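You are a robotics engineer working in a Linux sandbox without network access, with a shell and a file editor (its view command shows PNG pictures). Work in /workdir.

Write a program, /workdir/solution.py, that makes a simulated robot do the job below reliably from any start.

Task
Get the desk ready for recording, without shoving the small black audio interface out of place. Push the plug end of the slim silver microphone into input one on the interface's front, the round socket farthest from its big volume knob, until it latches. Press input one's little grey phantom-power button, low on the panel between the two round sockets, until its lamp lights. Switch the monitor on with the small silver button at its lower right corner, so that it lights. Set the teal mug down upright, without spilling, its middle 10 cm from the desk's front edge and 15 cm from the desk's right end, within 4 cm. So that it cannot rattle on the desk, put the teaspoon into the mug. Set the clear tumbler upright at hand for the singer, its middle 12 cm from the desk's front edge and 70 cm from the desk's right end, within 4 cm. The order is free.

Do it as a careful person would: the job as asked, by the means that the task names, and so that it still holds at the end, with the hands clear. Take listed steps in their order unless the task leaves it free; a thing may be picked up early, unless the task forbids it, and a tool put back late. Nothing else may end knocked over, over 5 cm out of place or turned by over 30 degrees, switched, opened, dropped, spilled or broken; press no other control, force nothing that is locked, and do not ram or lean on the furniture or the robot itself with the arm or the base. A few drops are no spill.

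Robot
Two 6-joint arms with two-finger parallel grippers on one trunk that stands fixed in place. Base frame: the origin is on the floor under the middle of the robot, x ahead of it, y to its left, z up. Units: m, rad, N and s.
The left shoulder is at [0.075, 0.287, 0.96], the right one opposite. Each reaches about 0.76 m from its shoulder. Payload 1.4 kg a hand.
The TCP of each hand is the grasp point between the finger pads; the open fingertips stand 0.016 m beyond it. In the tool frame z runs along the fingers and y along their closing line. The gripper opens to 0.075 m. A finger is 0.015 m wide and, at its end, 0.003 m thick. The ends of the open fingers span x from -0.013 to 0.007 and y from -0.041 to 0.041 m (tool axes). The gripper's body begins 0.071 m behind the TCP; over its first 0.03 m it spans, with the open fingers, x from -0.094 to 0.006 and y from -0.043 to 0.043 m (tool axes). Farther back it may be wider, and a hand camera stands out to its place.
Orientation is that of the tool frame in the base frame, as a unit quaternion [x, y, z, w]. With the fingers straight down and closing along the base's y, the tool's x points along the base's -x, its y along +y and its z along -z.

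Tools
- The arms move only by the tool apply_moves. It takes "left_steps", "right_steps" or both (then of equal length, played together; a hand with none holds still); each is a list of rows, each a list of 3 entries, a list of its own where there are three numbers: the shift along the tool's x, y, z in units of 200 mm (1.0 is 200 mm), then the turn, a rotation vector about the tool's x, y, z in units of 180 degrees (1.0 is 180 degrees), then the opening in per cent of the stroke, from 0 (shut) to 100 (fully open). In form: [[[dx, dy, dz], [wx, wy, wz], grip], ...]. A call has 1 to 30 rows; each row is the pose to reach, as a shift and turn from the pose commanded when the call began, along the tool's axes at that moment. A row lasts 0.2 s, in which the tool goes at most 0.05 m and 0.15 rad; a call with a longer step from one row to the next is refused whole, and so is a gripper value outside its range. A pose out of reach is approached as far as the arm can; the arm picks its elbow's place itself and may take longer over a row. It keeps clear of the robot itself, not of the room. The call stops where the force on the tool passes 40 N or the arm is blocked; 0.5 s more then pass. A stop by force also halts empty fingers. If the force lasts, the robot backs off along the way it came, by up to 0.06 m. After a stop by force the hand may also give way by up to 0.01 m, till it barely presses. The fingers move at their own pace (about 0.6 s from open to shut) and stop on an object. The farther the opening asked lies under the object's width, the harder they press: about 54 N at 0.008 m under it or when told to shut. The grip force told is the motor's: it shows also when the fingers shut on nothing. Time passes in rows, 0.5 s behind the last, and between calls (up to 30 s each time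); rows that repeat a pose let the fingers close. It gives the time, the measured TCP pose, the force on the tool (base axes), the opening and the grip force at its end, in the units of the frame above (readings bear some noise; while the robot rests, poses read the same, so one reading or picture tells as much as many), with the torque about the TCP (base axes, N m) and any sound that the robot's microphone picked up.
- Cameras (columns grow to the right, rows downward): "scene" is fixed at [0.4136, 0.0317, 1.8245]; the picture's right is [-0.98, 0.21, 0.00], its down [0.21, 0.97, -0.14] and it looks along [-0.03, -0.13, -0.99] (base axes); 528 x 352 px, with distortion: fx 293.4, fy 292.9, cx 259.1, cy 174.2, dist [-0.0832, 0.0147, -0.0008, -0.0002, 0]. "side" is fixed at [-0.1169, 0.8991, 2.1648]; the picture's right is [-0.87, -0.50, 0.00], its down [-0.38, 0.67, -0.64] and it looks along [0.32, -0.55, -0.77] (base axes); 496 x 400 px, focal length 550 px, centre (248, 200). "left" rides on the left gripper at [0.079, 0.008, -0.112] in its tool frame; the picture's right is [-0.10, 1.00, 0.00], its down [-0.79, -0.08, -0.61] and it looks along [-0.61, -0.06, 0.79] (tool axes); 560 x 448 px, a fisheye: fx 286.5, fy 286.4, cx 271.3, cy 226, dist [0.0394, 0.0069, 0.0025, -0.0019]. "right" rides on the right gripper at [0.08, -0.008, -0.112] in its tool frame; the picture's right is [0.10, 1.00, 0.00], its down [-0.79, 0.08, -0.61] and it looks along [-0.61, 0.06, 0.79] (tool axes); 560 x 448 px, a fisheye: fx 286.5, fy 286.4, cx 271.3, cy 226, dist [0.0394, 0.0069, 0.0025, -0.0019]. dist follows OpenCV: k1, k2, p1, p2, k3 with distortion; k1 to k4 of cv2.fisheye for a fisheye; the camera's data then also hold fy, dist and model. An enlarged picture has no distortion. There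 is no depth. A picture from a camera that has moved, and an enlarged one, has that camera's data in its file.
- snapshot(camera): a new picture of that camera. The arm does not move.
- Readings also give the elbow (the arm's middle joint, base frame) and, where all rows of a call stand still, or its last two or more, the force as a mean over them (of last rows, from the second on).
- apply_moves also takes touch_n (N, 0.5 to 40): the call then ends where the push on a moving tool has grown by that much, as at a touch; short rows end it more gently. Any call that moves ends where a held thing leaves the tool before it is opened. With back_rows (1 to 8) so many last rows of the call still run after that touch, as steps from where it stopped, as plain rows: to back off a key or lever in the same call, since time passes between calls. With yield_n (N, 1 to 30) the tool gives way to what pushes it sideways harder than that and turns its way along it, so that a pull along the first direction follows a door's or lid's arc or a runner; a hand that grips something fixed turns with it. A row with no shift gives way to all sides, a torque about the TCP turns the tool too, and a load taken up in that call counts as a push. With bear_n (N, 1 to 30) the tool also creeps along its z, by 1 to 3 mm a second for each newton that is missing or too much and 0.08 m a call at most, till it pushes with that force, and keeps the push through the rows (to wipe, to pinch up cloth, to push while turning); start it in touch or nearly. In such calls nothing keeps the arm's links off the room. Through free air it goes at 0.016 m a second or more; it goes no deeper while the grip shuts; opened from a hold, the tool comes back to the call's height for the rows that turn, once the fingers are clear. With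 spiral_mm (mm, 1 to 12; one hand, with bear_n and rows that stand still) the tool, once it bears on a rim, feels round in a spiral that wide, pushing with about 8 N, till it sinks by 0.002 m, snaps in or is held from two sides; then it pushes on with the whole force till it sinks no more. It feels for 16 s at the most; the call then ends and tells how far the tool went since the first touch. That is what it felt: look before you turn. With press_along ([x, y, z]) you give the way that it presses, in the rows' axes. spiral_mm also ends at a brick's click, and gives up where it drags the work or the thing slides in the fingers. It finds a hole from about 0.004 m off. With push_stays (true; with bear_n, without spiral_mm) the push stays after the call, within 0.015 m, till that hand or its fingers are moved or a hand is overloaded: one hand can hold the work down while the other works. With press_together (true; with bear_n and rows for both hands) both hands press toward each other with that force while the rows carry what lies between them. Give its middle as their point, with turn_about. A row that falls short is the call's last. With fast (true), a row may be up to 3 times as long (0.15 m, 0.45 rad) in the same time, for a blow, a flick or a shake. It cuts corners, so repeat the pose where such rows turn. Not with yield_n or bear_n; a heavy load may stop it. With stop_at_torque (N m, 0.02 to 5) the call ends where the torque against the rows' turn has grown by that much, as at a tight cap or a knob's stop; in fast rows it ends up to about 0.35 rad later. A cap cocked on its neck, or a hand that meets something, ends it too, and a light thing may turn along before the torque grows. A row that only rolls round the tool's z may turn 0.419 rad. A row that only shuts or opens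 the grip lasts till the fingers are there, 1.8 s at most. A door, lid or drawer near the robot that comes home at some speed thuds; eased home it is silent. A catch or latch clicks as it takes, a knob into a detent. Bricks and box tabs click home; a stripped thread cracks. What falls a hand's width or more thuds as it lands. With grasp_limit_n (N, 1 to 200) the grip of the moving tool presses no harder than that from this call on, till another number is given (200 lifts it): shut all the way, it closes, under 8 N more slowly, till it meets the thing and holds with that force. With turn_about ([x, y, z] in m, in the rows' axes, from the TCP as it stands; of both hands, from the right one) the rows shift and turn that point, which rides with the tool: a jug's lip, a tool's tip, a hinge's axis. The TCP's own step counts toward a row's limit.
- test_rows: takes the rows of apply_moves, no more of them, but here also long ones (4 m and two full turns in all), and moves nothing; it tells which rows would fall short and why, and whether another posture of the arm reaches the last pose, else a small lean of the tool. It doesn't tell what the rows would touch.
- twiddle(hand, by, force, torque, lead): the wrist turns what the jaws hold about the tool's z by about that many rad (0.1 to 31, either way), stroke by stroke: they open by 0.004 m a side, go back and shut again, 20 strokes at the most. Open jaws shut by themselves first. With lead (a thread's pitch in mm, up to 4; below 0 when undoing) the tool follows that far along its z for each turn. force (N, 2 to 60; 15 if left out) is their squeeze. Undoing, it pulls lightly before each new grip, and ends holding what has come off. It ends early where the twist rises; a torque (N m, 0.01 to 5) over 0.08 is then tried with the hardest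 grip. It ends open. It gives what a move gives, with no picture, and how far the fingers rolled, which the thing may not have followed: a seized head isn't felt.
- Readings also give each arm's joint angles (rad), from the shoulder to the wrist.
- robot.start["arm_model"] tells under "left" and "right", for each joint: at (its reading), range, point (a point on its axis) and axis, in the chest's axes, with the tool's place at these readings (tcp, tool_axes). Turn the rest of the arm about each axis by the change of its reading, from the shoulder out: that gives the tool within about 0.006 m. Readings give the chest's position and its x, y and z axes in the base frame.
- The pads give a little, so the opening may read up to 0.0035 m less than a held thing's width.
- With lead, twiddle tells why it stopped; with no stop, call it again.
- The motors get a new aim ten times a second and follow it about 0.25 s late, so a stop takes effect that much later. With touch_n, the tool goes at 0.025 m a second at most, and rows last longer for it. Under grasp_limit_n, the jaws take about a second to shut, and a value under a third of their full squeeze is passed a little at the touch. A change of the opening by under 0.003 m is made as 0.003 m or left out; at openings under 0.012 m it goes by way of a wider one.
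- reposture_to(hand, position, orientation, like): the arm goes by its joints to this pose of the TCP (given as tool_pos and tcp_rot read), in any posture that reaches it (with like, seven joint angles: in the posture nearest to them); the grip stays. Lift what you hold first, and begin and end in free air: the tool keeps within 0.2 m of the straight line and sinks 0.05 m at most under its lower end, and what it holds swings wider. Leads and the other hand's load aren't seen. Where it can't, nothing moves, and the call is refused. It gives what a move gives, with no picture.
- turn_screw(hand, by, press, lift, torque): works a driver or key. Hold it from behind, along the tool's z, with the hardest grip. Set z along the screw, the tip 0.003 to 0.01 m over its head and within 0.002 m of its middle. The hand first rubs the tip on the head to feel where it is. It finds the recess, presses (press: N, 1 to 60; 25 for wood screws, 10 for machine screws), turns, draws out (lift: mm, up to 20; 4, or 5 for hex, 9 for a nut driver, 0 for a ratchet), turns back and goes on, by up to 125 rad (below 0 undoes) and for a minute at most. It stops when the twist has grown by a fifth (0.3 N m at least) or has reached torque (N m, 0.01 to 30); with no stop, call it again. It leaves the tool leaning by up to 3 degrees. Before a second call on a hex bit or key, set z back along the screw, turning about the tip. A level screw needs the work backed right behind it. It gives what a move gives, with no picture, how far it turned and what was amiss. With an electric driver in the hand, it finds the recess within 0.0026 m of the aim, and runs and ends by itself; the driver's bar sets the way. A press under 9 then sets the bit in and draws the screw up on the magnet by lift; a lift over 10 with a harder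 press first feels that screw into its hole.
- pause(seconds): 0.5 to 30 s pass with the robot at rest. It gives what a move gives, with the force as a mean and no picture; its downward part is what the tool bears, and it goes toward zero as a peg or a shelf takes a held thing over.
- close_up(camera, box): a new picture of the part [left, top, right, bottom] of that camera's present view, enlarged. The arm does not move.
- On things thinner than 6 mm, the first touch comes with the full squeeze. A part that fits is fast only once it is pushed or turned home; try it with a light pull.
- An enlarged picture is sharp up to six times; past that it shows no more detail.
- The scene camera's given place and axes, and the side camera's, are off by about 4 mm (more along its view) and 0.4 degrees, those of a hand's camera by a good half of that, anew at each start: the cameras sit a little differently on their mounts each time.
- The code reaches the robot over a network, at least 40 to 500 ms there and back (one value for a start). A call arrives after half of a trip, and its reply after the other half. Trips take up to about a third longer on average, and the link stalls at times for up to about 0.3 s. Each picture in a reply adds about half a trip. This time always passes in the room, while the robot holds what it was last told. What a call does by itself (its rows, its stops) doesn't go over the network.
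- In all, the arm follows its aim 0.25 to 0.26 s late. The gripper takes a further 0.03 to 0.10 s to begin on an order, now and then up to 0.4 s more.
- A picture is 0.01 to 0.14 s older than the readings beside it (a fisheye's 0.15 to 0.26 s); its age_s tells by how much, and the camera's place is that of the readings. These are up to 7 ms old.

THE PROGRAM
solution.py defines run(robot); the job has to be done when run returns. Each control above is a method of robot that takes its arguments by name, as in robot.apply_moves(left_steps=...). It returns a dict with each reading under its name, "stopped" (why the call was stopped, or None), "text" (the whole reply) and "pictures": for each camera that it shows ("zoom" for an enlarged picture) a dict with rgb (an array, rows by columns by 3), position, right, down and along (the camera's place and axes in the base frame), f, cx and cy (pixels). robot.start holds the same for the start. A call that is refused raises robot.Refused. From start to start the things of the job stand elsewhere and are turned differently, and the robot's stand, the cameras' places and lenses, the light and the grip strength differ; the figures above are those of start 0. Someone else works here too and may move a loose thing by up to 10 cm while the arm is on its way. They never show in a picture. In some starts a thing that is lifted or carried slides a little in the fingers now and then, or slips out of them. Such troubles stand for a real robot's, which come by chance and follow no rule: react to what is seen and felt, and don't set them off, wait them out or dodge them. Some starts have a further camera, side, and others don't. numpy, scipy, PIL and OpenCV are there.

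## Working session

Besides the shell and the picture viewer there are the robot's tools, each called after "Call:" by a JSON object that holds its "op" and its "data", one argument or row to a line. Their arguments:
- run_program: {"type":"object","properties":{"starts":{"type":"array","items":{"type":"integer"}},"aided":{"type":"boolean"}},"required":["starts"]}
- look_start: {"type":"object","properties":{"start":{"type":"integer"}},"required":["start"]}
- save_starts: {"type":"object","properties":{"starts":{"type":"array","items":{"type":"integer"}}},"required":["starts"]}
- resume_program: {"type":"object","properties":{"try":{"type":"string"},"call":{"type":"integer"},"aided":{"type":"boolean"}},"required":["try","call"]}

Start 0 reads:
time: 0.0
left_tool_pos: [0.2509, 0.1063, 1.0146]
left_tcp_rot: [0.0, 1.0, -0.003, -0.001]
left_wrist_force: [-0.4, 0.2, 0.4]
left_moment: [0.01, -0.01, 0.0]
left_gripper_width: 0.0749
left_gripper_force: 0.0
left_joint angles: [0.686, 0.129, 0.0, 1.552, 1.459, 1.566, 0.686]
left_elbow: [0.1021, 0.266, 1.2219]
right_tool_pos: [0.2561, -0.4663, 1.0124]
right_tcp_rot: [0.002, 1.0, -0.007, -0.002]
right_wrist_force: [0.2, -0.3, 0.3]
right_moment: [0.0, 0.01, 0.01]
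right_gripper_width: 0.0749
right_gripper_force: 0.0
right_joint angles: [-0.599, 0.079, 0.0, 1.616, 1.442, 1.583, -0.595]
right_elbow: [0.093, -0.323, 1.2228]
chest position: [0.0, 0.0, 0.9601]
chest axes: [[1.0, -0.0002, 0.0], [0.0002, 1.0, 0.0], [0.0, 0.0, 1.0]]
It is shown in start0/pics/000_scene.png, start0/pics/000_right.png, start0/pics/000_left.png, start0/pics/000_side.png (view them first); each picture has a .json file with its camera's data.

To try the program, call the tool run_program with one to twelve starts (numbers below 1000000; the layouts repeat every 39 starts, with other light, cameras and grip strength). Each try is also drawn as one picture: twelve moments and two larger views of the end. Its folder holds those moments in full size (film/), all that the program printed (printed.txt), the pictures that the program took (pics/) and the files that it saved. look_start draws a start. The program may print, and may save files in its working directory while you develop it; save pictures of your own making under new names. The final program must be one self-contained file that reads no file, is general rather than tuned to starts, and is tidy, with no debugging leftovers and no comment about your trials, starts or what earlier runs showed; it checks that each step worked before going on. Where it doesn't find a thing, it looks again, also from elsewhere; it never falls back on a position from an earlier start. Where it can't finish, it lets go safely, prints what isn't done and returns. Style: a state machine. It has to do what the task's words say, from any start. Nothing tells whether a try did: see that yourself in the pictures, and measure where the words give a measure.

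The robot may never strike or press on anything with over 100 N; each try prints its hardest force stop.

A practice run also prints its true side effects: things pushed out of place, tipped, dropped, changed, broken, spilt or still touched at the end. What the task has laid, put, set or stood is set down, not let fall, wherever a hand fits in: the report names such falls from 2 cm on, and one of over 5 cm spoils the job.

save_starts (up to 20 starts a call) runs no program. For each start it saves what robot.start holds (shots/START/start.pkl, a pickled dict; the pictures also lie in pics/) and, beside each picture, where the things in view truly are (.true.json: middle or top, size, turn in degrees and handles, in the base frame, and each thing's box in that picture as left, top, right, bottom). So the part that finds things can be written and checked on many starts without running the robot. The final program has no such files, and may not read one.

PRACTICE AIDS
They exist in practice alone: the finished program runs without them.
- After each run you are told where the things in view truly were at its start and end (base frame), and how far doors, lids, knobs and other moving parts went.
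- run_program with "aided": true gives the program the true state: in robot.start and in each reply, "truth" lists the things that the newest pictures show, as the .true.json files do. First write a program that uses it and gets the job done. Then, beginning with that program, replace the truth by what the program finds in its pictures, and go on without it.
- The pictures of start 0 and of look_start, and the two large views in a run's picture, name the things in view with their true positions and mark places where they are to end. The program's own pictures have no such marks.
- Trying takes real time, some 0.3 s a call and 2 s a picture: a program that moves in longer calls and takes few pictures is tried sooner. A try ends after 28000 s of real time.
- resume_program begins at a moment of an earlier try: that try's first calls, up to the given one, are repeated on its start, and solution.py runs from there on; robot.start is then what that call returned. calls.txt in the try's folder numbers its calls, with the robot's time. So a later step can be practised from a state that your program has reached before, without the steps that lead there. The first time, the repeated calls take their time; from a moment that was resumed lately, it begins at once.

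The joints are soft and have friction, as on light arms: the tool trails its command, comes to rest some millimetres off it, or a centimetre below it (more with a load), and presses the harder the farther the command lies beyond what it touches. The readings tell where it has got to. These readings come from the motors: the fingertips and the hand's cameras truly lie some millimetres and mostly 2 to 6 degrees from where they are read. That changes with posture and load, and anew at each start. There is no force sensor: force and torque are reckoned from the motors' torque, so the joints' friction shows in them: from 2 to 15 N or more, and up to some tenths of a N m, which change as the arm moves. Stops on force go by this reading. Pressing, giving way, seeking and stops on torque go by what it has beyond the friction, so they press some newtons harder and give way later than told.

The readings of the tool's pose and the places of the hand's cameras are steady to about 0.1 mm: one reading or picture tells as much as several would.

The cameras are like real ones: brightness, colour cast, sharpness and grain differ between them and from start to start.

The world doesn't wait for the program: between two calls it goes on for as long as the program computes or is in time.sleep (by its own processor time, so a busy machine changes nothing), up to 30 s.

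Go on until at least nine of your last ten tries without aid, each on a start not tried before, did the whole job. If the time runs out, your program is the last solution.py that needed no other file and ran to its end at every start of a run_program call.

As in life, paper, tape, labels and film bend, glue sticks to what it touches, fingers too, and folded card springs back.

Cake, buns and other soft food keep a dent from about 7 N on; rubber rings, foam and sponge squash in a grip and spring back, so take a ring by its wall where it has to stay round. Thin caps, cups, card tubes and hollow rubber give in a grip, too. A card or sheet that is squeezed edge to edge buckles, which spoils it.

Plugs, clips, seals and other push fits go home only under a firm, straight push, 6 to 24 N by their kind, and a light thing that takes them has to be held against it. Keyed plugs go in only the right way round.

```bash
cd /workdir; ls -laR . | head -60; nproc; free -g; python3 -c "import cv2, numpy, scipy; print(cv2.__version__, numpy.__version__, scipy.__version__)"; python3 --version; pip list 2>/dev/null
```

```text
.:
total 16
drwxr-xr-x  4 agent agent 4096 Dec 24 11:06 .
drwxr-xr-x 22 root  root  4096 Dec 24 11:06 ..
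drwxr-xr-x  2 agent agent 4096 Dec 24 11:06 pics
drwxr-xr-x  3 agent agent 4096 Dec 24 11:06 start0

./pics:
total 8
drwxr-xr-x 2 agent agent 4096 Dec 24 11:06 .
drwxr-xr-x 4 agent agent 4096 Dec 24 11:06 ..

./start0:
total 12
drwxr-xr-x 3 agent agent 4096 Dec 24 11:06 .
drwxr-xr-x 4 agent agent 4096 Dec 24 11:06 ..
drwxr-xr-x 2 agent agent 4096 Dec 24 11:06 pics

./start0/pics:
total 1396
drwxr-xr-x 2 agent agent   4096 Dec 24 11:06 .
drwxr-xr-x 3 agent agent   4096 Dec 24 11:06 ..
-rw-r--r-- 1 agent agent    273 Jan  1  1970 000_left.json
-rw-r--r-- 1 agent agent 340524 Jan  1  1970 000_left.png
-rw-r--r-- 1 agent agent    274 Jan  1  1970 000_right.json
-rw-r--r-- 1 agent agent 391748 Jan  1  1970 000_right.png
-rw-r--r-- 1 agent agent    278 Jan  1  1970 000_scene.json
-rw-r--r-- 1 agent agent 306519 Jan  1  1970 000_scene.png
-rw-r--r-- 1 agent agent    199 Jan  1  1970 000_side.json
-rw-r--r-- 1 agent agent 357072 Jan  1  1970 000_side.png
2
               total        used        free      shared  buff/cache   available
Mem:               3           0           3           0           0           3
Swap:              0           0           0
4.12.0 2.3.5 1.16.1
Python 3.13.15
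```

View /workdir/start0/pics/000_scene.png

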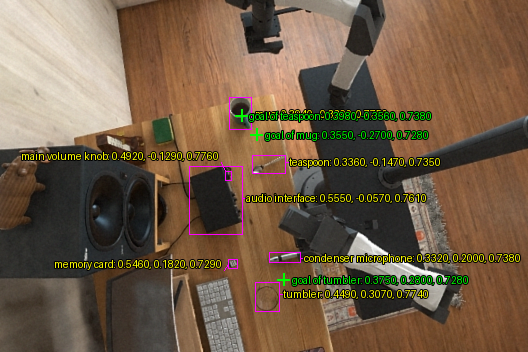

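View /workdir/start0/pics/000_right.png

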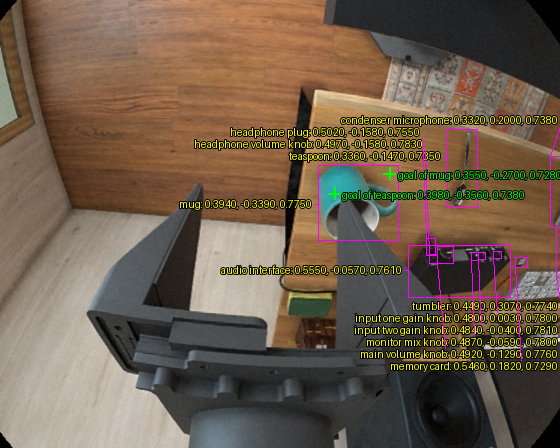

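View /workdir/start0/pics/000_left.png

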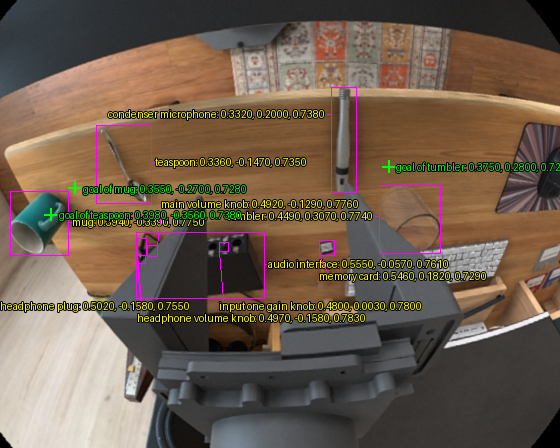

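View /workdir/start0/pics/000_side.png

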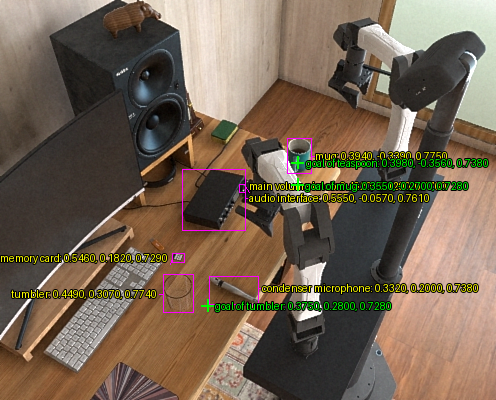

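Call:
{"op": "save_starts", "data": {
  "starts": [0,1,2,3,4,5,6,7,8,9,10,11,12,13,14,15,16,17,18,19]
}}

```text
shots/0: start.pkl, pics/000_scene.true.json, pics/000_right.true.json, pics/000_left.true.json, pics/000_side.true.json
shots/1: start.pkl, pics/000_scene.true.json, pics/000_right.true.json, pics/000_left.true.json, pics/000_side.true.json
shots/2: start.pkl, pics/000_scene.true.json, pics/000_right.true.json, pics/000_left.true.json, pics/000_side.true.json
shots/3: start.pkl, pics/000_scene.true.json, pics/000_right.true.json, pics/000_left.true.json, pics/000_side.true.json
shots/4: start.pkl, pics/000_scene.true.json, pics/000_right.true.json, pics/000_left.true.json, pics/000_side.true.json
shots/5: start.pkl, pics/000_scene.true.json, pics/000_right.true.json, pics/000_left.true.json, pics/000_side.true.json
shots/6: start.pkl, pics/000_scene.true.json, pics/000_right.true.json, pics/000_left.true.json, pics/000_side.true.json
shots/7: start.pkl, pics/000_scene.true.json, pics/000_right.true.json, pics/000_left.true.json, pics/000_side.true.json
shots/8: start.pkl, pics/000_scene.true.json, pics/000_right.true.json, pics/000_left.true.json, pics/000_side.true.json
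shots/9: start.pkl, pics/000_scene.true.json, pics/000_right.true.json, pics/000_left.true.json, pics/000_side.true.json
shots/10: start.pkl, pics/000_scene.true.json, pics/000_right.true.json, pics/000_left.true.json, pics/000_side.true.json
shots/11: start.pkl, pics/000_scene.true.json, pics/000_right.true.json, pics/000_left.true.json, pics/000_side.true.json
shots/12: start.pkl, pics/000_scene.true.json, pics/000_right.true.json, pics/000_left.true.json, pics/000_side.true.json
shots/13: start.pkl, pics/000_scene.true.json, pics/000_right.true.json, pics/000_left.true.json, pics/000_side.true.json
shots/14: start.pkl, pics/000_scene.true.json, pics/000_right.true.json, pics/000_left.true.json, pics/000_side.true.json
shots/15: start.pkl, pics/000_scene.true.json, pics/000_right.true.json, pics/000_left.true.json, pics/000_side.true.json
shots/16: start.pkl, pics/000_scene.true.json, pics/000_right.true.json, pics/000_left.true.json, pics/000_side.true.json
shots/17: start.pkl, pics/000_scene.true.json, pics/000_right.true.json, pics/000_left.true.json, pics/000_side.true.json
shots/18: start.pkl, pics/000_scene.true.json, pics/000_right.true.json, pics/000_left.true.json, pics/000_side.true.json
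shots/19: start.pkl, pics/000_scene.true.json, pics/000_right.true.json, pics/000_left.true.json, pics/000_side.true.json
```

```bash
cd /workdir; for f in start0/pics/*.json; do echo $f; cat $f; echo; done; ls -R shots | head -40
```

```text
start0/pics/000_left.json
{"position": [0.1716, 0.116, 1.1261], "right": [0.0974, 0.9952, -0.0066], "down": [0.7882, -0.073, 0.611], "along": [0.6076, -0.0648, -0.7916], "f": 286.5, "cx": 271.3, "cy": 226.0, "fy": 286.4, "dist": [0.0394, 0.0069, 0.0025, -0.0019], "model": "fisheye", "age_s": 0.235}
start0/pics/000_right.json
{"position": [0.1766, -0.4712, 1.1256], "right": [-0.0948, 0.9954, -0.0146], "down": [0.7887, 0.084, 0.609], "along": [0.6074, 0.0462, -0.7931], "f": 286.5, "cx": 271.3, "cy": 226.0, "fy": 286.4, "dist": [0.0394, 0.0069, 0.0025, -0.0019], "model": "fisheye", "age_s": 0.232}
start0/pics/000_scene.json
{"position": [0.4136, 0.0317, 1.8245], "right": [-0.9767, 0.2146, 0.0], "down": [0.2126, 0.9674, -0.1375], "along": [-0.0295, -0.1343, -0.9905], "f": 293.4, "cx": 259.1, "cy": 174.2, "fy": 292.9, "dist": [-0.0832, 0.0147, -0.0008, -0.0002, 0], "model": "radial", "age_s": 0.032}
start0/pics/000_side.json
{"position": [-0.1169, 0.8991, 2.1648], "right": [-0.8675, -0.4974, 0.0], "down": [-0.3843, 0.6702, -0.635], "along": [0.3159, -0.5509, -0.7725], "f": 549.5, "cx": 248.0, "cy": 200.0, "age_s": 0.043}
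shots:
0
1
10
11
12
13
14
15
16
17
18
19
2
3
4
5
6
7
8
9

shots/0:
pics
start.pkl

shots/0/pics:
000_left.json
000_left.png
000_left.true.json
000_right.json
000_right.png
000_right.true.json
000_scene.json
000_scene.png
000_scene.true.json
000_side.json
000_side.png
000_side.true.json
```

Call:
{"op": "save_starts", "data": {
  "starts": [20,21,22,23,24,25,26,27,28,29,30,31,32,33,34,35,36,37,38]
}}

```text
shots/20: start.pkl, pics/000_scene.true.json, pics/000_right.true.json, pics/000_left.true.json, pics/000_side.true.json
shots/21: start.pkl, pics/000_scene.true.json, pics/000_right.true.json, pics/000_left.true.json, pics/000_side.true.json
shots/22: start.pkl, pics/000_scene.true.json, pics/000_right.true.json, pics/000_left.true.json, pics/000_side.true.json
shots/23: start.pkl, pics/000_scene.true.json, pics/000_right.true.json, pics/000_left.true.json, pics/000_side.true.json
shots/24: start.pkl, pics/000_scene.true.json, pics/000_right.true.json, pics/000_left.true.json, pics/000_side.true.json
shots/25: start.pkl, pics/000_scene.true.json, pics/000_right.true.json, pics/000_left.true.json, pics/000_side.true.json
shots/26: start.pkl, pics/000_scene.true.json, pics/000_right.true.json, pics/000_left.true.json, pics/000_side.true.json
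shots/27: start.pkl, pics/000_scene.true.json, pics/000_right.true.json, pics/000_left.true.json, pics/000_side.true.json
shots/28: start.pkl, pics/000_scene.true.json, pics/000_right.true.json, pics/000_left.true.json, pics/000_side.true.json
shots/29: start.pkl, pics/000_scene.true.json, pics/000_right.true.json, pics/000_left.true.json, pics/000_side.true.json
shots/30: start.pkl, pics/000_scene.true.json, pics/000_right.true.json, pics/000_left.true.json, pics/000_side.true.json
shots/31: start.pkl, pics/000_scene.true.json, pics/000_right.true.json, pics/000_left.true.json, pics/000_side.true.json
shots/32: start.pkl, pics/000_scene.true.json, pics/000_right.true.json, pics/000_left.true.json, pics/000_side.true.json
shots/33: start.pkl, pics/000_scene.true.json, pics/000_right.true.json, pics/000_left.true.json, pics/000_side.true.json
shots/34: start.pkl, pics/000_scene.true.json, pics/000_right.true.json, pics/000_left.true.json, pics/000_side.true.json
shots/35: start.pkl, pics/000_scene.true.json, pics/000_right.true.json, pics/000_left.true.json, pics/000_side.true.json
shots/36: start.pkl, pics/000_scene.true.json, pics/000_right.true.json, pics/000_left.true.json, pics/000_side.true.json
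shots/37: start.pkl, pics/000_scene.true.json, pics/000_right.true.json, pics/000_left.true.json, pics/000_side.true.json
shots/38: start.pkl, pics/000_scene.true.json, pics/000_right.true.json, pics/000_left.true.json, pics/000_side.true.json
```

```bash
cd /workdir; for f in shots/0/pics/*.true.json; do echo $f; cat $f; echo; done; python3 -c "
import pickle
d=pickle.load(open('shots/0/start.pkl','rb'))
for k,v in d.items():
    if k=='pictures':
        for c,p in v.items(): print(c,{a:(b.shape if a=='rgb' else b) for a,b in p.items()})
    else: print(k,v)
"
```

```text
shots/0/pics/000_left.true.json
{"time_s": 0.0, "things": [{"name": "audio interface", "centre": [0.555, -0.057, 0.761], "size": [0.213, 0.043, 0.129], "yaw": -84.0, "tilt": 81, "foot_top_z": [0.728, 0.795], "box": [136, 232, 264, 298]}, {"name": "mug", "centre": [0.394, -0.339, 0.775], "size": [0.116, 0.078, 0.095], "yaw": 103.0, "tilt": 0, "foot_top_z": [0.728, 0.823], "handles": [[0.382, -0.286, 0.783]], "box": [10, 191, 68, 255]}, {"name": "desk front", "top": [0.385, 0.25, 0.728], "size": [1.22, 0.22], "yaw": -90.0}, {"name": "teaspoon", "centre": [0.336, -0.147, 0.735], "size": [0.14, 0.029, 0.014], "yaw": 14.0, "tilt": 0, "foot_top_z": [0.728, 0.742], "handles": [[0.317, -0.152, 0.735]], "box": [96, 125, 151, 203]}, {"name": "tumbler", "centre": [0.449, 0.307, 0.774], "size": [0.08, 0.078, 0.092], "yaw": -91.0, "tilt": 0, "foot_top_z": [0.728, 0.82], "box": [379, 185, 440, 253]}, {"name": "condenser microphone", "centre": [0.332, 0.2, 0.738], "size": [0.02, 0.021, 0.16], "yaw": -90.0, "tilt": 90, "foot_top_z": [0.726, 0.75], "box": [331, 87, 356, 192]}, {"name": "input one gain knob", "centre": [0.48, 0.003, 0.78], "handles": [[0.479, 0.003, 0.78]], "moves": "turns", "axis": [0.98, 0.1, -0.16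], "pivot": [0.486, 0.004, 0.779], "now": 0.0, "shut_open": [0.0, 270.0], "box": [219, 242, 228, 251]}, {"name": "input two gain knob", "centre": [0.484, -0.04, 0.781], "handles": [[0.483, -0.04, 0.781]], "moves": "turns", "axis": [0.98, 0.1, -0.16], "pivot": [0.491, -0.039, 0.78], "now": 0.0, "shut_open": [0.0, 270.0]}, {"name": "monitor mix knob", "centre": [0.487, -0.059, 0.78], "handles": [[0.486, -0.059, 0.78]], "moves": "turns", "axis": [0.98, 0.1, -0.16], "pivot": [0.493, -0.058, 0.779], "now": 135.0, "shut_open": [0.0, 270.0]}, {"name": "main volume knob", "centre": [0.492, -0.129, 0.776], "handles": [[0.491, -0.13, 0.776]], "moves": "turns", "axis": [0.98, 0.1, -0.16], "pivot": [0.499, -0.129, 0.775], "now": 45.0, "shut_open": [0.0, 270.0], "box": [147, 245, 157, 256]}, {"name": "memory card", "centre": [0.546, 0.182, 0.729], "size": [0.024, 0.002, 0.032], "yaw": -78.0, "tilt": 90, "foot_top_z": [0.728, 0.73], "box": [319, 240, 334, 255]}, {"name": "headphone volume knob", "centre": [0.497, -0.158, 0.783], "handles": [[0.496, -0.158, 0.783]], "moves": "turns", "axis": [0.98, 0.1, -0.16], "pivot": [0.503, -0.157, 0.782], "now": 0.0, "shut_open": [0.0, 270.0], "box": [137, 255, 145, 263]}, {"name": "headphone plug", "centre": [0.502, -0.158, 0.755], "size": [0.01, 0.03, 0.046], "yaw": -84.0, "tilt": 78, "foot_top_z": [0.736, 0.774], "box": [137, 238, 146, 255]}]}
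shots/0/pics/000_right.true.json
{"time_s": 0.0, "things": [{"name": "audio interface", "centre": [0.555, -0.057, 0.761], "size": [0.213, 0.043, 0.129], "yaw": -84.0, "tilt": 81, "foot_top_z": [0.728, 0.795], "box": [408, 245, 510, 297]}, {"name": "mug", "centre": [0.394, -0.339, 0.775], "size": [0.116, 0.078, 0.095], "yaw": 103.0, "tilt": 0, "foot_top_z": [0.728, 0.823], "handles": [[0.382, -0.286, 0.783]], "box": [318, 165, 398, 240]}, {"name": "desk front", "top": [0.385, 0.25, 0.728], "size": [1.22, 0.22], "yaw": -90.0}, {"name": "teaspoon", "centre": [0.336, -0.147, 0.735], "size": [0.14, 0.029, 0.014], "yaw": 14.0, "tilt": 0, "foot_top_z": [0.728, 0.742], "handles": [[0.317, -0.152, 0.735]], "box": [447, 129, 477, 207]}, {"name": "tumbler", "centre": [0.449, 0.307, 0.774], "size": [0.08, 0.078, 0.092], "yaw": -91.0, "tilt": 0, "foot_top_z": [0.728, 0.82], "box": [556, 227, 601, 277]}, {"name": "condenser microphone", "centre": [0.332, 0.2, 0.738], "size": [0.02, 0.021, 0.16], "yaw": -90.0, "tilt": 90, "foot_top_z": [0.726, 0.75], "box": [550, 156, 598, 227]}, {"name": "input one gain knob", "centre": [0.48, 0.003, 0.78], "handles": [[0.479, 0.003, 0.78]], "moves": "turns", "axis": [0.98, 0.1, -0.16], "pivot": [0.486, 0.004, 0.779], "now": 0.0, "shut_open": [0.0, 270.0], "box": [493, 251, 501, 258]}, {"name": "input two gain knob", "centre": [0.484, -0.04, 0.781], "handles": [[0.483, -0.04, 0.781]], "moves": "turns", "axis": [0.98, 0.1, -0.16], "pivot": [0.491, -0.039, 0.78], "now": 0.0, "shut_open": [0.0, 270.0], "box": [478, 252, 485, 259]}, {"name": "monitor mix knob", "centre": [0.487, -0.059, 0.78], "handles": [[0.486, -0.059, 0.78]], "moves": "turns", "axis": [0.98, 0.1, -0.16], "pivot": [0.493, -0.058, 0.779], "now": 135.0, "shut_open": [0.0, 270.0], "box": [471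, 252, 478, 260]}, {"name": "main volume knob", "centre": [0.492, -0.129, 0.776], "handles": [[0.491, -0.13, 0.776]], "moves": "turns", "axis": [0.98, 0.1, -0.16], "pivot": [0.499, -0.129, 0.775], "now": 45.0, "shut_open": [0.0, 270.0], "box": [437, 246, 453, 263]}, {"name": "memory card", "centre": [0.546, 0.182, 0.729], "size": [0.024, 0.002, 0.032], "yaw": -78.0, "tilt": 90, "foot_top_z": [0.728, 0.73], "box": [515, 257, 527, 267]}, {"name": "headphone volume knob", "centre": [0.497, -0.158, 0.783], "handles": [[0.496, -0.158, 0.783]], "moves": "turns", "axis": [0.98, 0.1, -0.16], "pivot": [0.503, -0.157, 0.782], "now": 0.0, "shut_open": [0.0, 270.0], "box": [429, 254, 437, 263]}, {"name": "headphone plug", "centre": [0.502, -0.158, 0.755], "size": [0.01, 0.03, 0.046], "yaw": -84.0, "tilt": 78, "foot_top_z": [0.736, 0.774], "box": [426, 238, 435, 255]}]}
shots/0/pics/000_scene.true.json
{"time_s": 0.0, "things": [{"name": "audio interface", "centre": [0.555, -0.057, 0.761], "size": [0.213, 0.043, 0.129], "yaw": -84.0, "tilt": 81, "foot_top_z": [0.728, 0.795], "box": [189, 166, 242, 234]}, {"name": "mug", "centre": [0.394, -0.339, 0.775], "size": [0.116, 0.078, 0.095], "yaw": 103.0, "tilt": 0, "foot_top_z": [0.728, 0.823], "handles": [[0.382, -0.286, 0.783]], "box": [229, 97, 251, 129]}, {"name": "desk front", "top": [0.385, 0.25, 0.728], "size": [1.22, 0.22], "yaw": -90.0}, {"name": "teaspoon", "centre": [0.336, -0.147, 0.735], "size": [0.14, 0.029, 0.014], "yaw": 14.0, "tilt": 0, "foot_top_z": [0.728, 0.742], "handles": [[0.317, -0.152, 0.735]], "box": [252, 155, 285, 173]}, {"name": "tumbler", "centre": [0.449, 0.307, 0.774], "size": [0.08, 0.078, 0.092], "yaw": -91.0, "tilt": 0, "foot_top_z": [0.728, 0.82], "box": [255, 282, 279, 311]}, {"name": "condenser microphone",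 "centre": [0.332, 0.2, 0.738], "size": [0.02, 0.021, 0.16], "yaw": -90.0, "tilt": 90, "foot_top_z": [0.726, 0.75], "box": [269, 252, 300, 262]}, {"name": "input one gain knob", "centre": [0.48, 0.003, 0.78], "handles": [[0.479, 0.003, 0.78]], "moves": "turns", "axis": [0.98, 0.1, -0.16], "pivot": [0.486, 0.004, 0.779], "now": 0.0, "shut_open": [0.0, 270.0]}, {"name": "input two gain knob", "centre": [0.484, -0.04, 0.781], "handles": [[0.483, -0.04, 0.781]], "moves": "turns", "axis": [0.98, 0.1, -0.16], "pivot": [0.491, -0.039, 0.78], "now": 0.0, "shut_open": [0.0, 270.0]}, {"name": "monitor mix knob", "centre": [0.487, -0.059, 0.78], "handles": [[0.486, -0.059, 0.78]], "moves": "turns", "axis": [0.98, 0.1, -0.16], "pivot": [0.493, -0.058, 0.779], "now": 135.0, "shut_open": [0.0, 270.0]}, {"name": "main volume knob", "centre": [0.492, -0.129, 0.776], "handles": [[0.491, -0.13, 0.776]], "moves": "turns", "axis": [0.98, 0.1, -0.16], "pivot": [0.499, -0.129, 0.775], "now": 45.0, "shut_open": [0.0, 270.0], "box": [225, 171, 231, 180]}, {"name": "memory card", "centre": [0.546, 0.182, 0.729], "size": [0.024, 0.002, 0.032], "yaw": -78.0, "tilt": 90, "foot_top_z": [0.728, 0.73], "box": [228, 259, 237, 268]}, {"name": "headphone volume knob", "centre": [0.497, -0.158, 0.783], "handles": [[0.496, -0.158, 0.783]], "moves": "turns", "axis": [0.98, 0.1, -0.16], "pivot": [0.503, -0.157, 0.782], "now": 0.0, "shut_open": [0.0, 270.0]}, {"name": "headphone plug", "centre": [0.502, -0.158, 0.755], "size": [0.01, 0.03, 0.046], "yaw": -84.0, "tilt": 78, "foot_top_z": [0.736, 0.774]}]}
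shots/0/pics/000_side.true.json
{"time_s": 0.0, "things": [{"name": "audio interface", "centre": [0.555, -0.057, 0.761], "size": [0.213, 0.043, 0.129], "yaw": -84.0, "tilt": 81, "foot_top_z": [0.728, 0.795], "box": [182, 169, 245, 230]}, {"name": "mug", "centre": [0.394, -0.339, 0.775], "size": [0.116, 0.078, 0.095], "yaw": 103.0, "tilt": 0, "foot_top_z": [0.728, 0.823], "handles": [[0.382, -0.286, 0.783]], "box": [287, 138, 311, 173]}, {"name": "desk front", "top": [0.385, 0.25, 0.728], "size": [1.22, 0.22], "yaw": -90.0}, {"name": "teaspoon", "centre": [0.336, -0.147, 0.735], "size": [0.14, 0.029, 0.014], "yaw": 14.0, "tilt": 0, "foot_top_z": [0.728, 0.742], "handles": [[0.317, -0.152, 0.735]]}, {"name": "tumbler", "centre": [0.449, 0.307, 0.774], "size": [0.08, 0.078, 0.092], "yaw": -91.0, "tilt": 0, "foot_top_z": [0.728, 0.82], "box": [163, 274, 193, 312]}, {"name": "condenser microphone", "centre": [0.332, 0.2, 0.738], "size": [0.02, 0.021, 0.16], "yaw": -90.0, "tilt": 90, "foot_top_z": [0.726, 0.75], "box": [209, 276, 258, 304]}, {"name": "input one gain knob", "centre": [0.48, 0.003, 0.78], "handles": [[0.479, 0.003, 0.78]], "moves": "turns", "axis": [0.98, 0.1, -0.16], "pivot": [0.486, 0.004, 0.779], "now": 0.0, "shut_open": [0.0, 270.0]}, {"name": "input two gain knob", "centre": [0.484, -0.04, 0.781], "handles": [[0.483, -0.04, 0.781]], "moves": "turns", "axis": [0.98, 0.1, -0.16], "pivot": [0.491, -0.039, 0.78], "now": 0.0, "shut_open": [0.0, 270.0]}, {"name": "monitor mix knob", "centre": [0.487, -0.059, 0.78], "handles": [[0.486, -0.059, 0.78]], "moves": "turns", "axis": [0.98, 0.1, -0.16], "pivot": [0.493, -0.058, 0.779], "now": 135.0, "shut_open": [0.0, 270.0]}, {"name": "main volume knob", "centre": [0.492, -0.129, 0.776], "handles": [[0.491, -0.13, 0.776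]], "moves": "turns", "axis": [0.98, 0.1, -0.16], "pivot": [0.499, -0.129, 0.775], "now": 45.0, "shut_open": [0.0, 270.0], "box": [239, 184, 245, 192]}, {"name": "memory card", "centre": [0.546, 0.182, 0.729], "size": [0.024, 0.002, 0.032], "yaw": -78.0, "tilt": 90, "foot_top_z": [0.728, 0.73], "box": [172, 253, 184, 262]}, {"name": "headphone volume knob", "centre": [0.497, -0.158, 0.783], "handles": [[0.496, -0.158, 0.783]], "moves": "turns", "axis": [0.98, 0.1, -0.16], "pivot": [0.503, -0.157, 0.782], "now": 0.0, "shut_open": [0.0, 270.0]}, {"name": "headphone plug", "centre": [0.502, -0.158, 0.755], "size": [0.01, 0.03, 0.046], "yaw": -84.0, "tilt": 78, "foot_top_z": [0.736, 0.774]}]}
stopped None
text time: 0.0
left_tool_pos: [0.2509, 0.1063, 1.0146]
left_tcp_rot: [0.0, 1.0, -0.003, -0.001]
left_wrist_force: [-0.4, 0.2, 0.4]
left_moment: [0.01, -0.01, 0.0]
left_gripper_width: 0.0749
left_gripper_force: 0.0
left_joint angles: [0.686, 0.129, 0.0, 1.552, 1.459, 1.566, 0.686]
left_elbow: [0.1021, 0.266, 1.2219]
right_tool_pos: [0.2561, -0.4663, 1.0124]
right_tcp_rot: [0.002, 1.0, -0.007, -0.002]
right_wrist_force: [0.2, -0.3, 0.3]
right_moment: [0.0, 0.01, 0.01]
right_gripper_width: 0.0749
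right_gripper_force: 0.0
right_joint angles: [-0.599, 0.079, 0.0, 1.616, 1.442, 1.583, -0.595]
right_elbow: [0.093, -0.323, 1.2228]
chest position: [0.0, 0.0, 0.9601]
chest axes: [[1.0, -0.0002, 0.0], [0.0002, 1.0, 0.0], [0.0, 0.0, 1.0]]
time 0.0
left_tool_pos [0.2509, 0.1063, 1.0146]
left_tcp_rot [0.0, 1.0, -0.003, -0.001]
left_wrist_force [-0.4, 0.2, 0.4]
left_moment [0.01, -0.01, 0.0]
left_gripper_width 0.0749
left_gripper_force 0.0
left_joint angles [0.686, 0.129, 0.0, 1.552, 1.459, 1.566, 0.686]
left_elbow [0.1021, 0.266, 1.2219]
right_tool_pos [0.2561, -0.4663, 1.0124]
right_tcp_rot [0.002, 1.0, -0.007, -0.002]
right_wrist_force [0.2, -0.3, 0.3]
right_moment [0.0, 0.01, 0.01]
right_gripper_width 0.0749
right_gripper_force 0.0
right_joint angles [-0.599, 0.079, 0.0, 1.616, 1.442, 1.583, -0.595]
right_elbow [0.093, -0.323, 1.2228]
chest position [0.0, 0.0, 0.9601]
chest axes [[1.0, -0.0002, 0.0], [0.0002, 1.0, 0.0], [0.0, 0.0, 1.0]]
scene {'position': array([0.4136, 0.0317, 1.8245]), 'right': array([-0.9767,  0.2146,  0.    ]), 'down': array([ 0.2126,  0.9674, -0.1375]), 'along': array([-0.0295, -0.1343, -0.9905]), 'f': 293.4, 'cx': 259.1, 'cy': 174.2, 'fy': 292.9, 'dist': array([-0.0832,  0.0147, -0.0008, -0.0002,  0.    ]), 'model': 'radial', 'age_s': 0.032, 'rgb': (352, 528, 3)}
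right {'position': array([ 0.1766, -0.4712,  1.1256]), 'right': array([-0.0948,  0.9954, -0.0146]), 'down': array([0.7887, 0.084 , 0.609 ]), 'along': array([ 0.6074,  0.0462, -0.7931]), 'f': 286.5, 'cx': 271.3, 'cy': 226.0, 'fy': 286.4, 'dist': array([ 0.0394,  0.0069,  0.0025, -0.0019]), 'model': 'fisheye', 'age_s': 0.232, 'rgb': (448, 560, 3)}
left {'position': array([0.1716, 0.116 , 1.1261]), 'right': array([ 0.0974,  0.9952, -0.0066]), 'down': array([ 0.7882, -0.073 ,  0.611 ]), 'along': array([ 0.6076, -0.0648, -0.7916]), 'f': 286.5, 'cx': 271.3, 'cy': 226.0, 'fy': 286.4, 'dist': array([ 0.0394,  0.0069,  0.0025, -0.0019]), 'model': 'fisheye', 'age_s': 0.235, 'rgb': (448, 560, 3)}
side {'position': array([-0.1169,  0.8991,  2.1648]), 'right': array([-0.8675, -0.4974,  0.    ]), 'down': array([-0.3843,  0.6702, -0.635 ]), 'along': array([ 0.3159, -0.5509, -0.7725]), 'f': 549.5, 'cx': 248.0, 'cy': 200.0, 'age_s': 0.043, 'rgb': (400, 496, 3)}
arm_model {'left': {'at': [0.68626, 0.12915, 0.0, 1.55212, 1.45875, 1.56504, 0.68574], 'range': [[-2.58309, 3.01942], [-1.53589, 2.05949], [0.0, 0.0], [0.03491, 3.05433], [-1.53589, 1.53589], [0.03491, 3.10669], [-2.05949, 2.05949]], 'point': [[0.06, 0.3, -0.0409], [0.0755, 0.2873, 0.0], [0.0755, 0.2873, 0.0], [0.1018, 0.2658, 0.2618], [0.2953, 0.1073, 0.2944], [0.3259, 0.0822, 0.2205], [0.2953, 0.107, 0.1851]], 'axis': [[0.0, 0.0, -1.0], [0.6336, 0.7736, 0.0], [0.0, 0.0, 0.0], [0.6336, 0.7736, 0.0], [0.6336, 0.7736, 0.0], [0.7736, -0.6336, 0.0016], [0.0024, 0.0055, 1.0]], 'slides': [False, False, False, False, False, False, False], 'tcp': [0.251, 0.1063, 0.0543], 'tool_axes': [[-1.0, 0.0006, 0.0024], [0.0005, 1.0, -0.0055], [-0.0024, -0.0055, -1.0]]}, 'right': {'at': [-0.59847, 0.07767, 0.0, 1.61687, 1.44199, 1.58371, -0.59551],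 'range': [[-2.58309, 3.01942], [-1.53589, 2.05949], [0.0, 0.0], [0.03491, 3.05433], [-1.53589, 1.53589], [0.03491, 3.10669], [-2.05949, 2.05949]], 'point': [[0.06, -0.3, -0.0409], [0.0765, -0.3112, 0.0], [0.0765, -0.3112, 0.0], [0.0935, -0.3228, 0.2632], [0.3005, -0.4639, 0.2925], [0.3334, -0.4864, 0.2187], [0.3007, -0.4646, 0.1832]], 'axis': [[0.0, 0.0, 1.0], [0.5634, 0.8262, 0.0], [0.0, 0.0, 0.0], [0.5634, 0.8262, 0.0], [0.5634, 0.8262, 0.0], [-0.8262, 0.5633, -0.0051], [-0.003, -0.0135, -0.9999]], 'slides': [False, False, False, False, False, False, False], 'tcp': [0.2563, -0.4663, 0.0523], 'tool_axes': [[-1.0, 0.003, 0.003], [0.003, 0.9999, -0.0135], [-0.003, -0.0135, -0.9999]]}}
```

```bash
cd /workdir; mkdir -p tools view; cat > tools/summ.py <<'E'
import json,glob,pickle,sys
import numpy as np
for s in range(39):
    T={}
    for f in glob.glob(f'shots/{s}/pics/*.true.json'):
        for t in json.load(open(f))['things']: T.setdefault(t['name'],t)
    d=pickle.load(open(f'shots/{s}/start.pkl','rb'))
    def g(n):
        t=T.get(n)
        if not t: return '--'
        c=t.get('centre',t.get('top'))
        return f"{c[0]:.3f},{c[1]:.3f},{c[2]:.3f}/{t.get('yaw',0):.0f}"
    print(s,'desk',g('desk front'),'IF',g('audio interface'),'mic',g('condenser microphone'),'mug',g('mug'),'sp',g('teaspoon'),'tum',g('tumbler'), 'cams',''.join(k[0] for k in d['pictures']))
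    if s==0: names=set(T)
    if set(T)-names: print('   new',[T[n] for n in set(T)-names]); names|=set(T)
E
python3 tools/summ.py
python3 - <<'E'
import cv2, numpy as np, pickle
for cam in ['scene','side']:
  for k in range(0,39,12):
    ims=[]
    for s in range(k,k+12):
        if s<39:
            d=pickle.load(open(f'/workdir/shots/{s}/start.pkl','rb'))
            im=d['pictures'][cam]['rgb'][:,:,::-1].copy()
            im=cv2.resize(im,(528,352)) if cam=='scene' else cv2.resize(im,(496,400))
            cv2.putText(im,str(s),(5,20),0,0.7,(0,255,255),2)
        else: im=np.zeros_like(ims[0])
        ims.append(im)
    cv2.imwrite(f'/workdir/view/{cam}_{k}.png',np.vstack([np.hstack(ims[i:i+3]) for i in range(0,12,3)]))
E
```

```text
0 desk 0.385,0.250,0.728/-90 IF 0.555,-0.057,0.761/-84 mic 0.332,0.200,0.738/-90 mug 0.394,-0.339,0.775/103 sp 0.336,-0.147,0.735/14 tum 0.449,0.307,0.774/-91 cams srls
1 desk 0.385,0.200,0.728/-90 IF 0.559,-0.111,0.761/-79 mic 0.332,0.150,0.738/-90 mug 0.496,-0.325,0.775/83 sp 0.347,-0.085,0.735/-48 tum 0.448,0.308,0.774/-109 cams srls
   new [{'name': 'enter key', 'centre': [0.584, 0.19, 0.736], 'handles': [[0.584, 0.19, 0.738]], 'moves': 'slides', 'axis': [0.08, 0.0, -1.0], 'now': -0.0, 'shut_open': [0.0, 0.002]}, {'name': 'keypad point key', 'centre': [0.584, 0.208, 0.736], 'handles': [[0.584, 0.208, 0.738]], 'moves': 'slides', 'axis': [0.08, 0.0, -1.0], 'now': -0.0, 'shut_open': [0.0, 0.002]}, {'name': 'keypad zero key', 'centre': [0.583, 0.234, 0.736], 'handles': [[0.584, 0.234, 0.738]], 'moves': 'slides', 'axis': [0.08, 0.0, -1.0], 'now': -0.0, 'shut_open': [0.0, 0.002]}]
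2 desk 0.435,0.200,0.728/-90 IF 0.605,-0.107,0.761/-84 mic 0.382,0.150,0.738/-90 mug 0.557,-0.417,0.775/-16 sp 0.419,-0.235,0.735/-77 tum 0.534,0.169,0.774/1 cams srls
3 desk 0.385,0.250,0.728/-90 IF 0.555,-0.057,0.761/-84 mic 0.332,0.200,0.738/-90 mug 0.483,-0.253,0.775/-113 sp 0.317,-0.220,0.735/-112 tum 0.419,0.319,0.774/52 cams srls
   new [{'name': 'keypad equals key', 'centre': [0.603, 0.241, 0.738], 'handles': [[0.603, 0.241, 0.739]], 'moves': 'slides', 'axis': [0.08, 0.0, -1.0], 'now': -0.0, 'shut_open': [0.0, 0.002], 'box': [172, 391, 185, 400]}, {'name': 'keypad three key', 'centre': [0.603, 0.258, 0.738], 'handles': [[0.603, 0.258, 0.739]], 'moves': 'slides', 'axis': [0.08, 0.0, -1.0], 'now': -0.0, 'shut_open': [0.0, 0.002]}]
4 desk 0.385,0.250,0.728/-90 IF 0.555,-0.057,0.761/-84 mic 0.332,0.200,0.738/-90 mug 0.429,-0.234,0.775/-149 sp 0.315,-0.277,0.735/86 tum 0.484,0.251,0.774/-27 cams srls
5 desk 0.385,0.250,0.728/-90 IF 0.559,-0.061,0.761/-79 mic 0.332,0.200,0.738/-90 mug 0.419,-0.274,0.775/-62 sp 0.413,-0.045,0.735/-84 tum 0.533,0.138,0.775/98 cams srls
6 desk 0.435,0.250,0.728/-90 IF 0.605,-0.057,0.761/-84 mic 0.382,0.200,0.738/-90 mug 0.487,-0.361,0.775/-130 sp 0.358,-0.213,0.735/5 tum 0.481,0.279,0.774/-109 cams srls
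7 desk 0.385,0.250,0.728/-90 IF 0.559,-0.061,0.761/-79 mic 0.332,0.200,0.738/-90 mug 0.506,-0.289,0.775/-47 sp 0.317,-0.234,0.735/-100 tum 0.415,0.312,0.774/-25 cams srls
   new [{'name': 'right speaker power switch', 'centre': [0.72, -0.133, 1.109], 'handles': [[0.717, -0.133, 1.108]], 'moves': 'turns', 'axis': [0.17, 0.98, 0.0], 'pivot': [0.722, -0.134, 1.109], 'now': -11.0, 'shut_open': [-11.0, 11.0], 'box': [449, 22, 457, 36]}]
8 desk 0.385,0.200,0.728/-90 IF 0.555,-0.107,0.761/-84 mic 0.332,0.150,0.738/-90 mug 0.441,-0.293,0.775/-76 sp 0.318,-0.211,0.735/-98 tum 0.416,0.321,0.774/134 cams srls
9 desk 0.335,0.250,0.728/-90 IF 0.505,-0.057,0.761/-84 mic 0.282,0.200,0.738/-90 mug 0.456,-0.236,0.775/-31 sp 0.271,-0.189,0.735/-33 tum 0.386,0.330,0.774/-63 cams srls
10 desk 0.335,0.300,0.728/-90 IF 0.505,-0.007,0.761/-84 mic 0.282,0.250,0.738/-90 mug 0.330,-0.277,0.775/-146 sp 0.315,0.003,0.735/36 tum 0.423,0.198,0.774/171 cams srls
11 desk 0.485,0.250,0.728/-90 IF 0.655,-0.057,0.761/-84 mic 0.432,0.200,0.738/-90 mug 0.424,-0.318,0.775/165 sp 0.413,-0.222,0.735/11 tum 0.526,0.374,0.774/73 cams srls
12 desk 0.435,0.200,0.728/-90 IF 0.605,-0.107,0.761/-84 mic 0.382,0.150,0.738/-90 mug 0.445,-0.343,0.775/109 sp 0.361,-0.071,0.735/142 tum 0.486,0.351,0.774/-55 cams srls
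13 desk 0.385,0.250,0.728/-90 IF 0.555,-0.057,0.761/-84 mic 0.332,0.200,0.738/-90 mug 0.419,-0.352,0.775/156 sp 0.323,-0.232,0.735/153 tum 0.495,0.368,0.774/-2 cams srls
14 desk 0.335,0.300,0.728/-90 IF 0.505,-0.007,0.761/-84 mic 0.282,0.250,0.738/-90 mug 0.427,-0.205,0.775/-99 sp 0.242,-0.021,0.735/99 tum 0.435,0.401,0.774/162 cams srls
   new [{'name': 'keypad two key', 'centre': [0.552, 0.326, 0.738], 'handles': [[0.552, 0.326, 0.739]], 'moves': 'slides', 'axis': [0.08, 0.0, -1.0], 'now': -0.0, 'shut_open': [0.0, 0.002], 'box': [163, 334, 174, 344]}]
15 desk 0.435,0.250,0.728/-90 IF 0.605,-0.057,0.761/-84 mic 0.382,0.200,0.738/-90 mug 0.466,-0.368,0.775/-32 sp 0.392,-0.192,0.735/-68 tum 0.501,0.324,0.774/-171 cams srls
16 desk 0.385,0.200,0.728/-90 IF 0.555,-0.107,0.761/-84 mic 0.332,0.150,0.738/-90 mug 0.452,-0.349,0.775/-132 sp 0.331,-0.072,0.735/115 tum 0.491,0.185,0.774/-94 cams srls
17 desk 0.435,0.200,0.728/-90 IF 0.605,-0.107,0.761/-84 mic 0.382,0.150,0.738/-90 mug 0.457,-0.402,0.775/-83 sp 0.399,-0.193,0.735/-68 tum 0.550,0.369,0.774/164 cams srls
18 desk 0.435,0.300,0.728/-90 IF 0.605,-0.007,0.761/-84 mic 0.382,0.250,0.738/-90 mug 0.433,-0.293,0.775/-92 sp 0.377,-0.151,0.735/154 tum 0.524,0.330,0.774/-156 cams srls
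19 desk 0.485,0.250,0.728/-90 IF 0.655,-0.057,0.761/-84 mic 0.432,0.200,0.738/-90 mug 0.477,-0.313,0.775/1 sp 0.471,-0.093,0.735/-113 tum 0.594,0.249,0.774/-151 cams srls
20 desk 0.335,0.250,0.728/-90 IF 0.509,-0.061,0.761/-79 mic 0.282,0.200,0.738/-90 mug 0.397,-0.240,0.775/-71 sp 0.255,-0.206,0.735/-126 tum 0.428,0.377,0.774/15 cams srls
21 desk 0.335,0.250,0.728/-90 IF 0.505,-0.057,0.761/-84 mic 0.282,0.200,0.738/-90 mug 0.456,-0.269,0.775/75 sp 0.237,-0.178,0.735/-95 tum 0.392,0.285,0.774/3 cams srls
22 desk 0.435,0.300,0.728/-90 IF 0.605,-0.007,0.761/-84 mic 0.382,0.250,0.738/-90 mug 0.499,-0.276,0.775/90 sp 0.372,-0.058,0.735/-91 tum 0.470,0.391,0.774/17 cams srls
23 desk 0.435,0.250,0.728/-90 IF 0.605,-0.057,0.761/-84 mic 0.382,0.200,0.738/-90 mug 0.530,-0.271,0.775/-103 sp 0.405,-0.236,0.735/-45 tum 0.521,0.187,0.774/-2 cams srls
24 desk 0.435,0.250,0.728/-90 IF 0.605,-0.057,0.761/-84 mic 0.382,0.200,0.738/-90 mug 0.519,-0.296,0.775/-95 sp 0.372,-0.250,0.735/138 tum 0.453,0.324,0.774/-111 cams srls
25 desk 0.435,0.200,0.728/-90 IF 0.605,-0.107,0.761/-84 mic 0.382,0.150,0.738/-90 mug 0.430,-0.272,0.775/-178 sp 0.405,-0.131,0.735/-106 tum 0.537,0.103,0.774/65 cams srls
26 desk 0.435,0.200,0.728/-90 IF 0.605,-0.107,0.761/-84 mic 0.382,0.150,0.738/-90 mug 0.446,-0.376,0.775/169 sp 0.361,-0.220,0.735/-113 tum 0.550,0.353,0.774/177 cams srls
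27 desk 0.385,0.250,0.728/-90 IF 0.555,-0.057,0.761/-84 mic 0.332,0.200,0.738/-90 mug 0.419,-0.328,0.775/-145 sp 0.314,-0.057,0.735/164 tum 0.458,0.390,0.774/-168 cams srls
28 desk 0.435,0.250,0.728/-90 IF 0.609,-0.061,0.761/-79 mic 0.382,0.200,0.738/-90 mug 0.511,-0.310,0.775/-53 sp 0.351,-0.207,0.735/-66 tum 0.545,0.291,0.774/93 cams srls
29 desk 0.385,0.200,0.728/-90 IF 0.559,-0.111,0.761/-79 mic 0.332,0.150,0.738/-90 mug 0.466,-0.353,0.775/-44 sp 0.336,-0.322,0.735/111 tum 0.466,0.274,0.774/-20 cams srls
30 desk 0.385,0.300,0.728/-90 IF 0.555,-0.007,0.761/-84 mic 0.332,0.250,0.738/-90 mug 0.449,-0.194,0.775/-37 sp 0.348,-0.033,0.735/-120 tum 0.429,0.323,0.774/171 cams srls
31 desk 0.385,0.200,0.728/-90 IF 0.559,-0.111,0.761/-79 mic 0.332,0.150,0.738/-90 mug 0.477,-0.275,0.775/7 sp 0.360,-0.080,0.735/154 tum 0.429,0.315,0.774/-150 cams srls
32 desk 0.335,0.250,0.728/-90 IF 0.505,-0.057,0.761/-84 mic 0.282,0.200,0.738/-90 mug 0.389,-0.310,0.775/-79 sp 0.319,-0.005,0.735/62 tum 0.385,0.347,0.774/-154 cams srls
33 desk 0.385,0.300,0.728/-90 IF 0.555,-0.007,0.761/-84 mic 0.332,0.250,0.738/-90 mug 0.428,-0.191,0.775/-117 sp 0.414,0.007,0.735/82 tum 0.441,0.456,0.774/-131 cams srls
34 desk 0.435,0.200,0.728/-90 IF 0.609,-0.111,0.761/-79 mic 0.382,0.150,0.738/-90 mug 0.504,-0.374,0.775/147 sp 0.380,-0.225,0.735/-31 tum 0.528,0.205,0.774/95 cams srls
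35 desk 0.335,0.250,0.728/-90 IF 0.505,-0.057,0.761/-84 mic 0.282,0.200,0.738/-90 mug 0.412,-0.357,0.775/86 sp 0.251,-0.083,0.735/-109 tum 0.405,0.398,0.774/57 cams srls
36 desk 0.385,0.250,0.728/-90 IF 0.559,-0.061,0.761/-79 mic 0.332,0.200,0.738/-90 mug 0.463,-0.336,0.775/85 sp 0.400,-0.167,0.735/102 tum 0.538,0.131,0.774/-130 cams srls
37 desk 0.385,0.300,0.728/-90 IF 0.555,-0.007,0.761/-84 mic 0.332,0.250,0.738/-90 mug 0.483,-0.299,0.775/27 sp 0.357,-0.148,0.735/-23 tum 0.496,0.410,0.774/-156 cams srls
38 desk 0.435,0.200,0.728/-90 IF 0.605,-0.107,0.761/-84 mic 0.382,0.150,0.738/-90 mug 0.537,-0.366,0.775/-134 sp 0.389,-0.328,0.735/71 tum 0.534,0.347,0.774/164 cams srls
```

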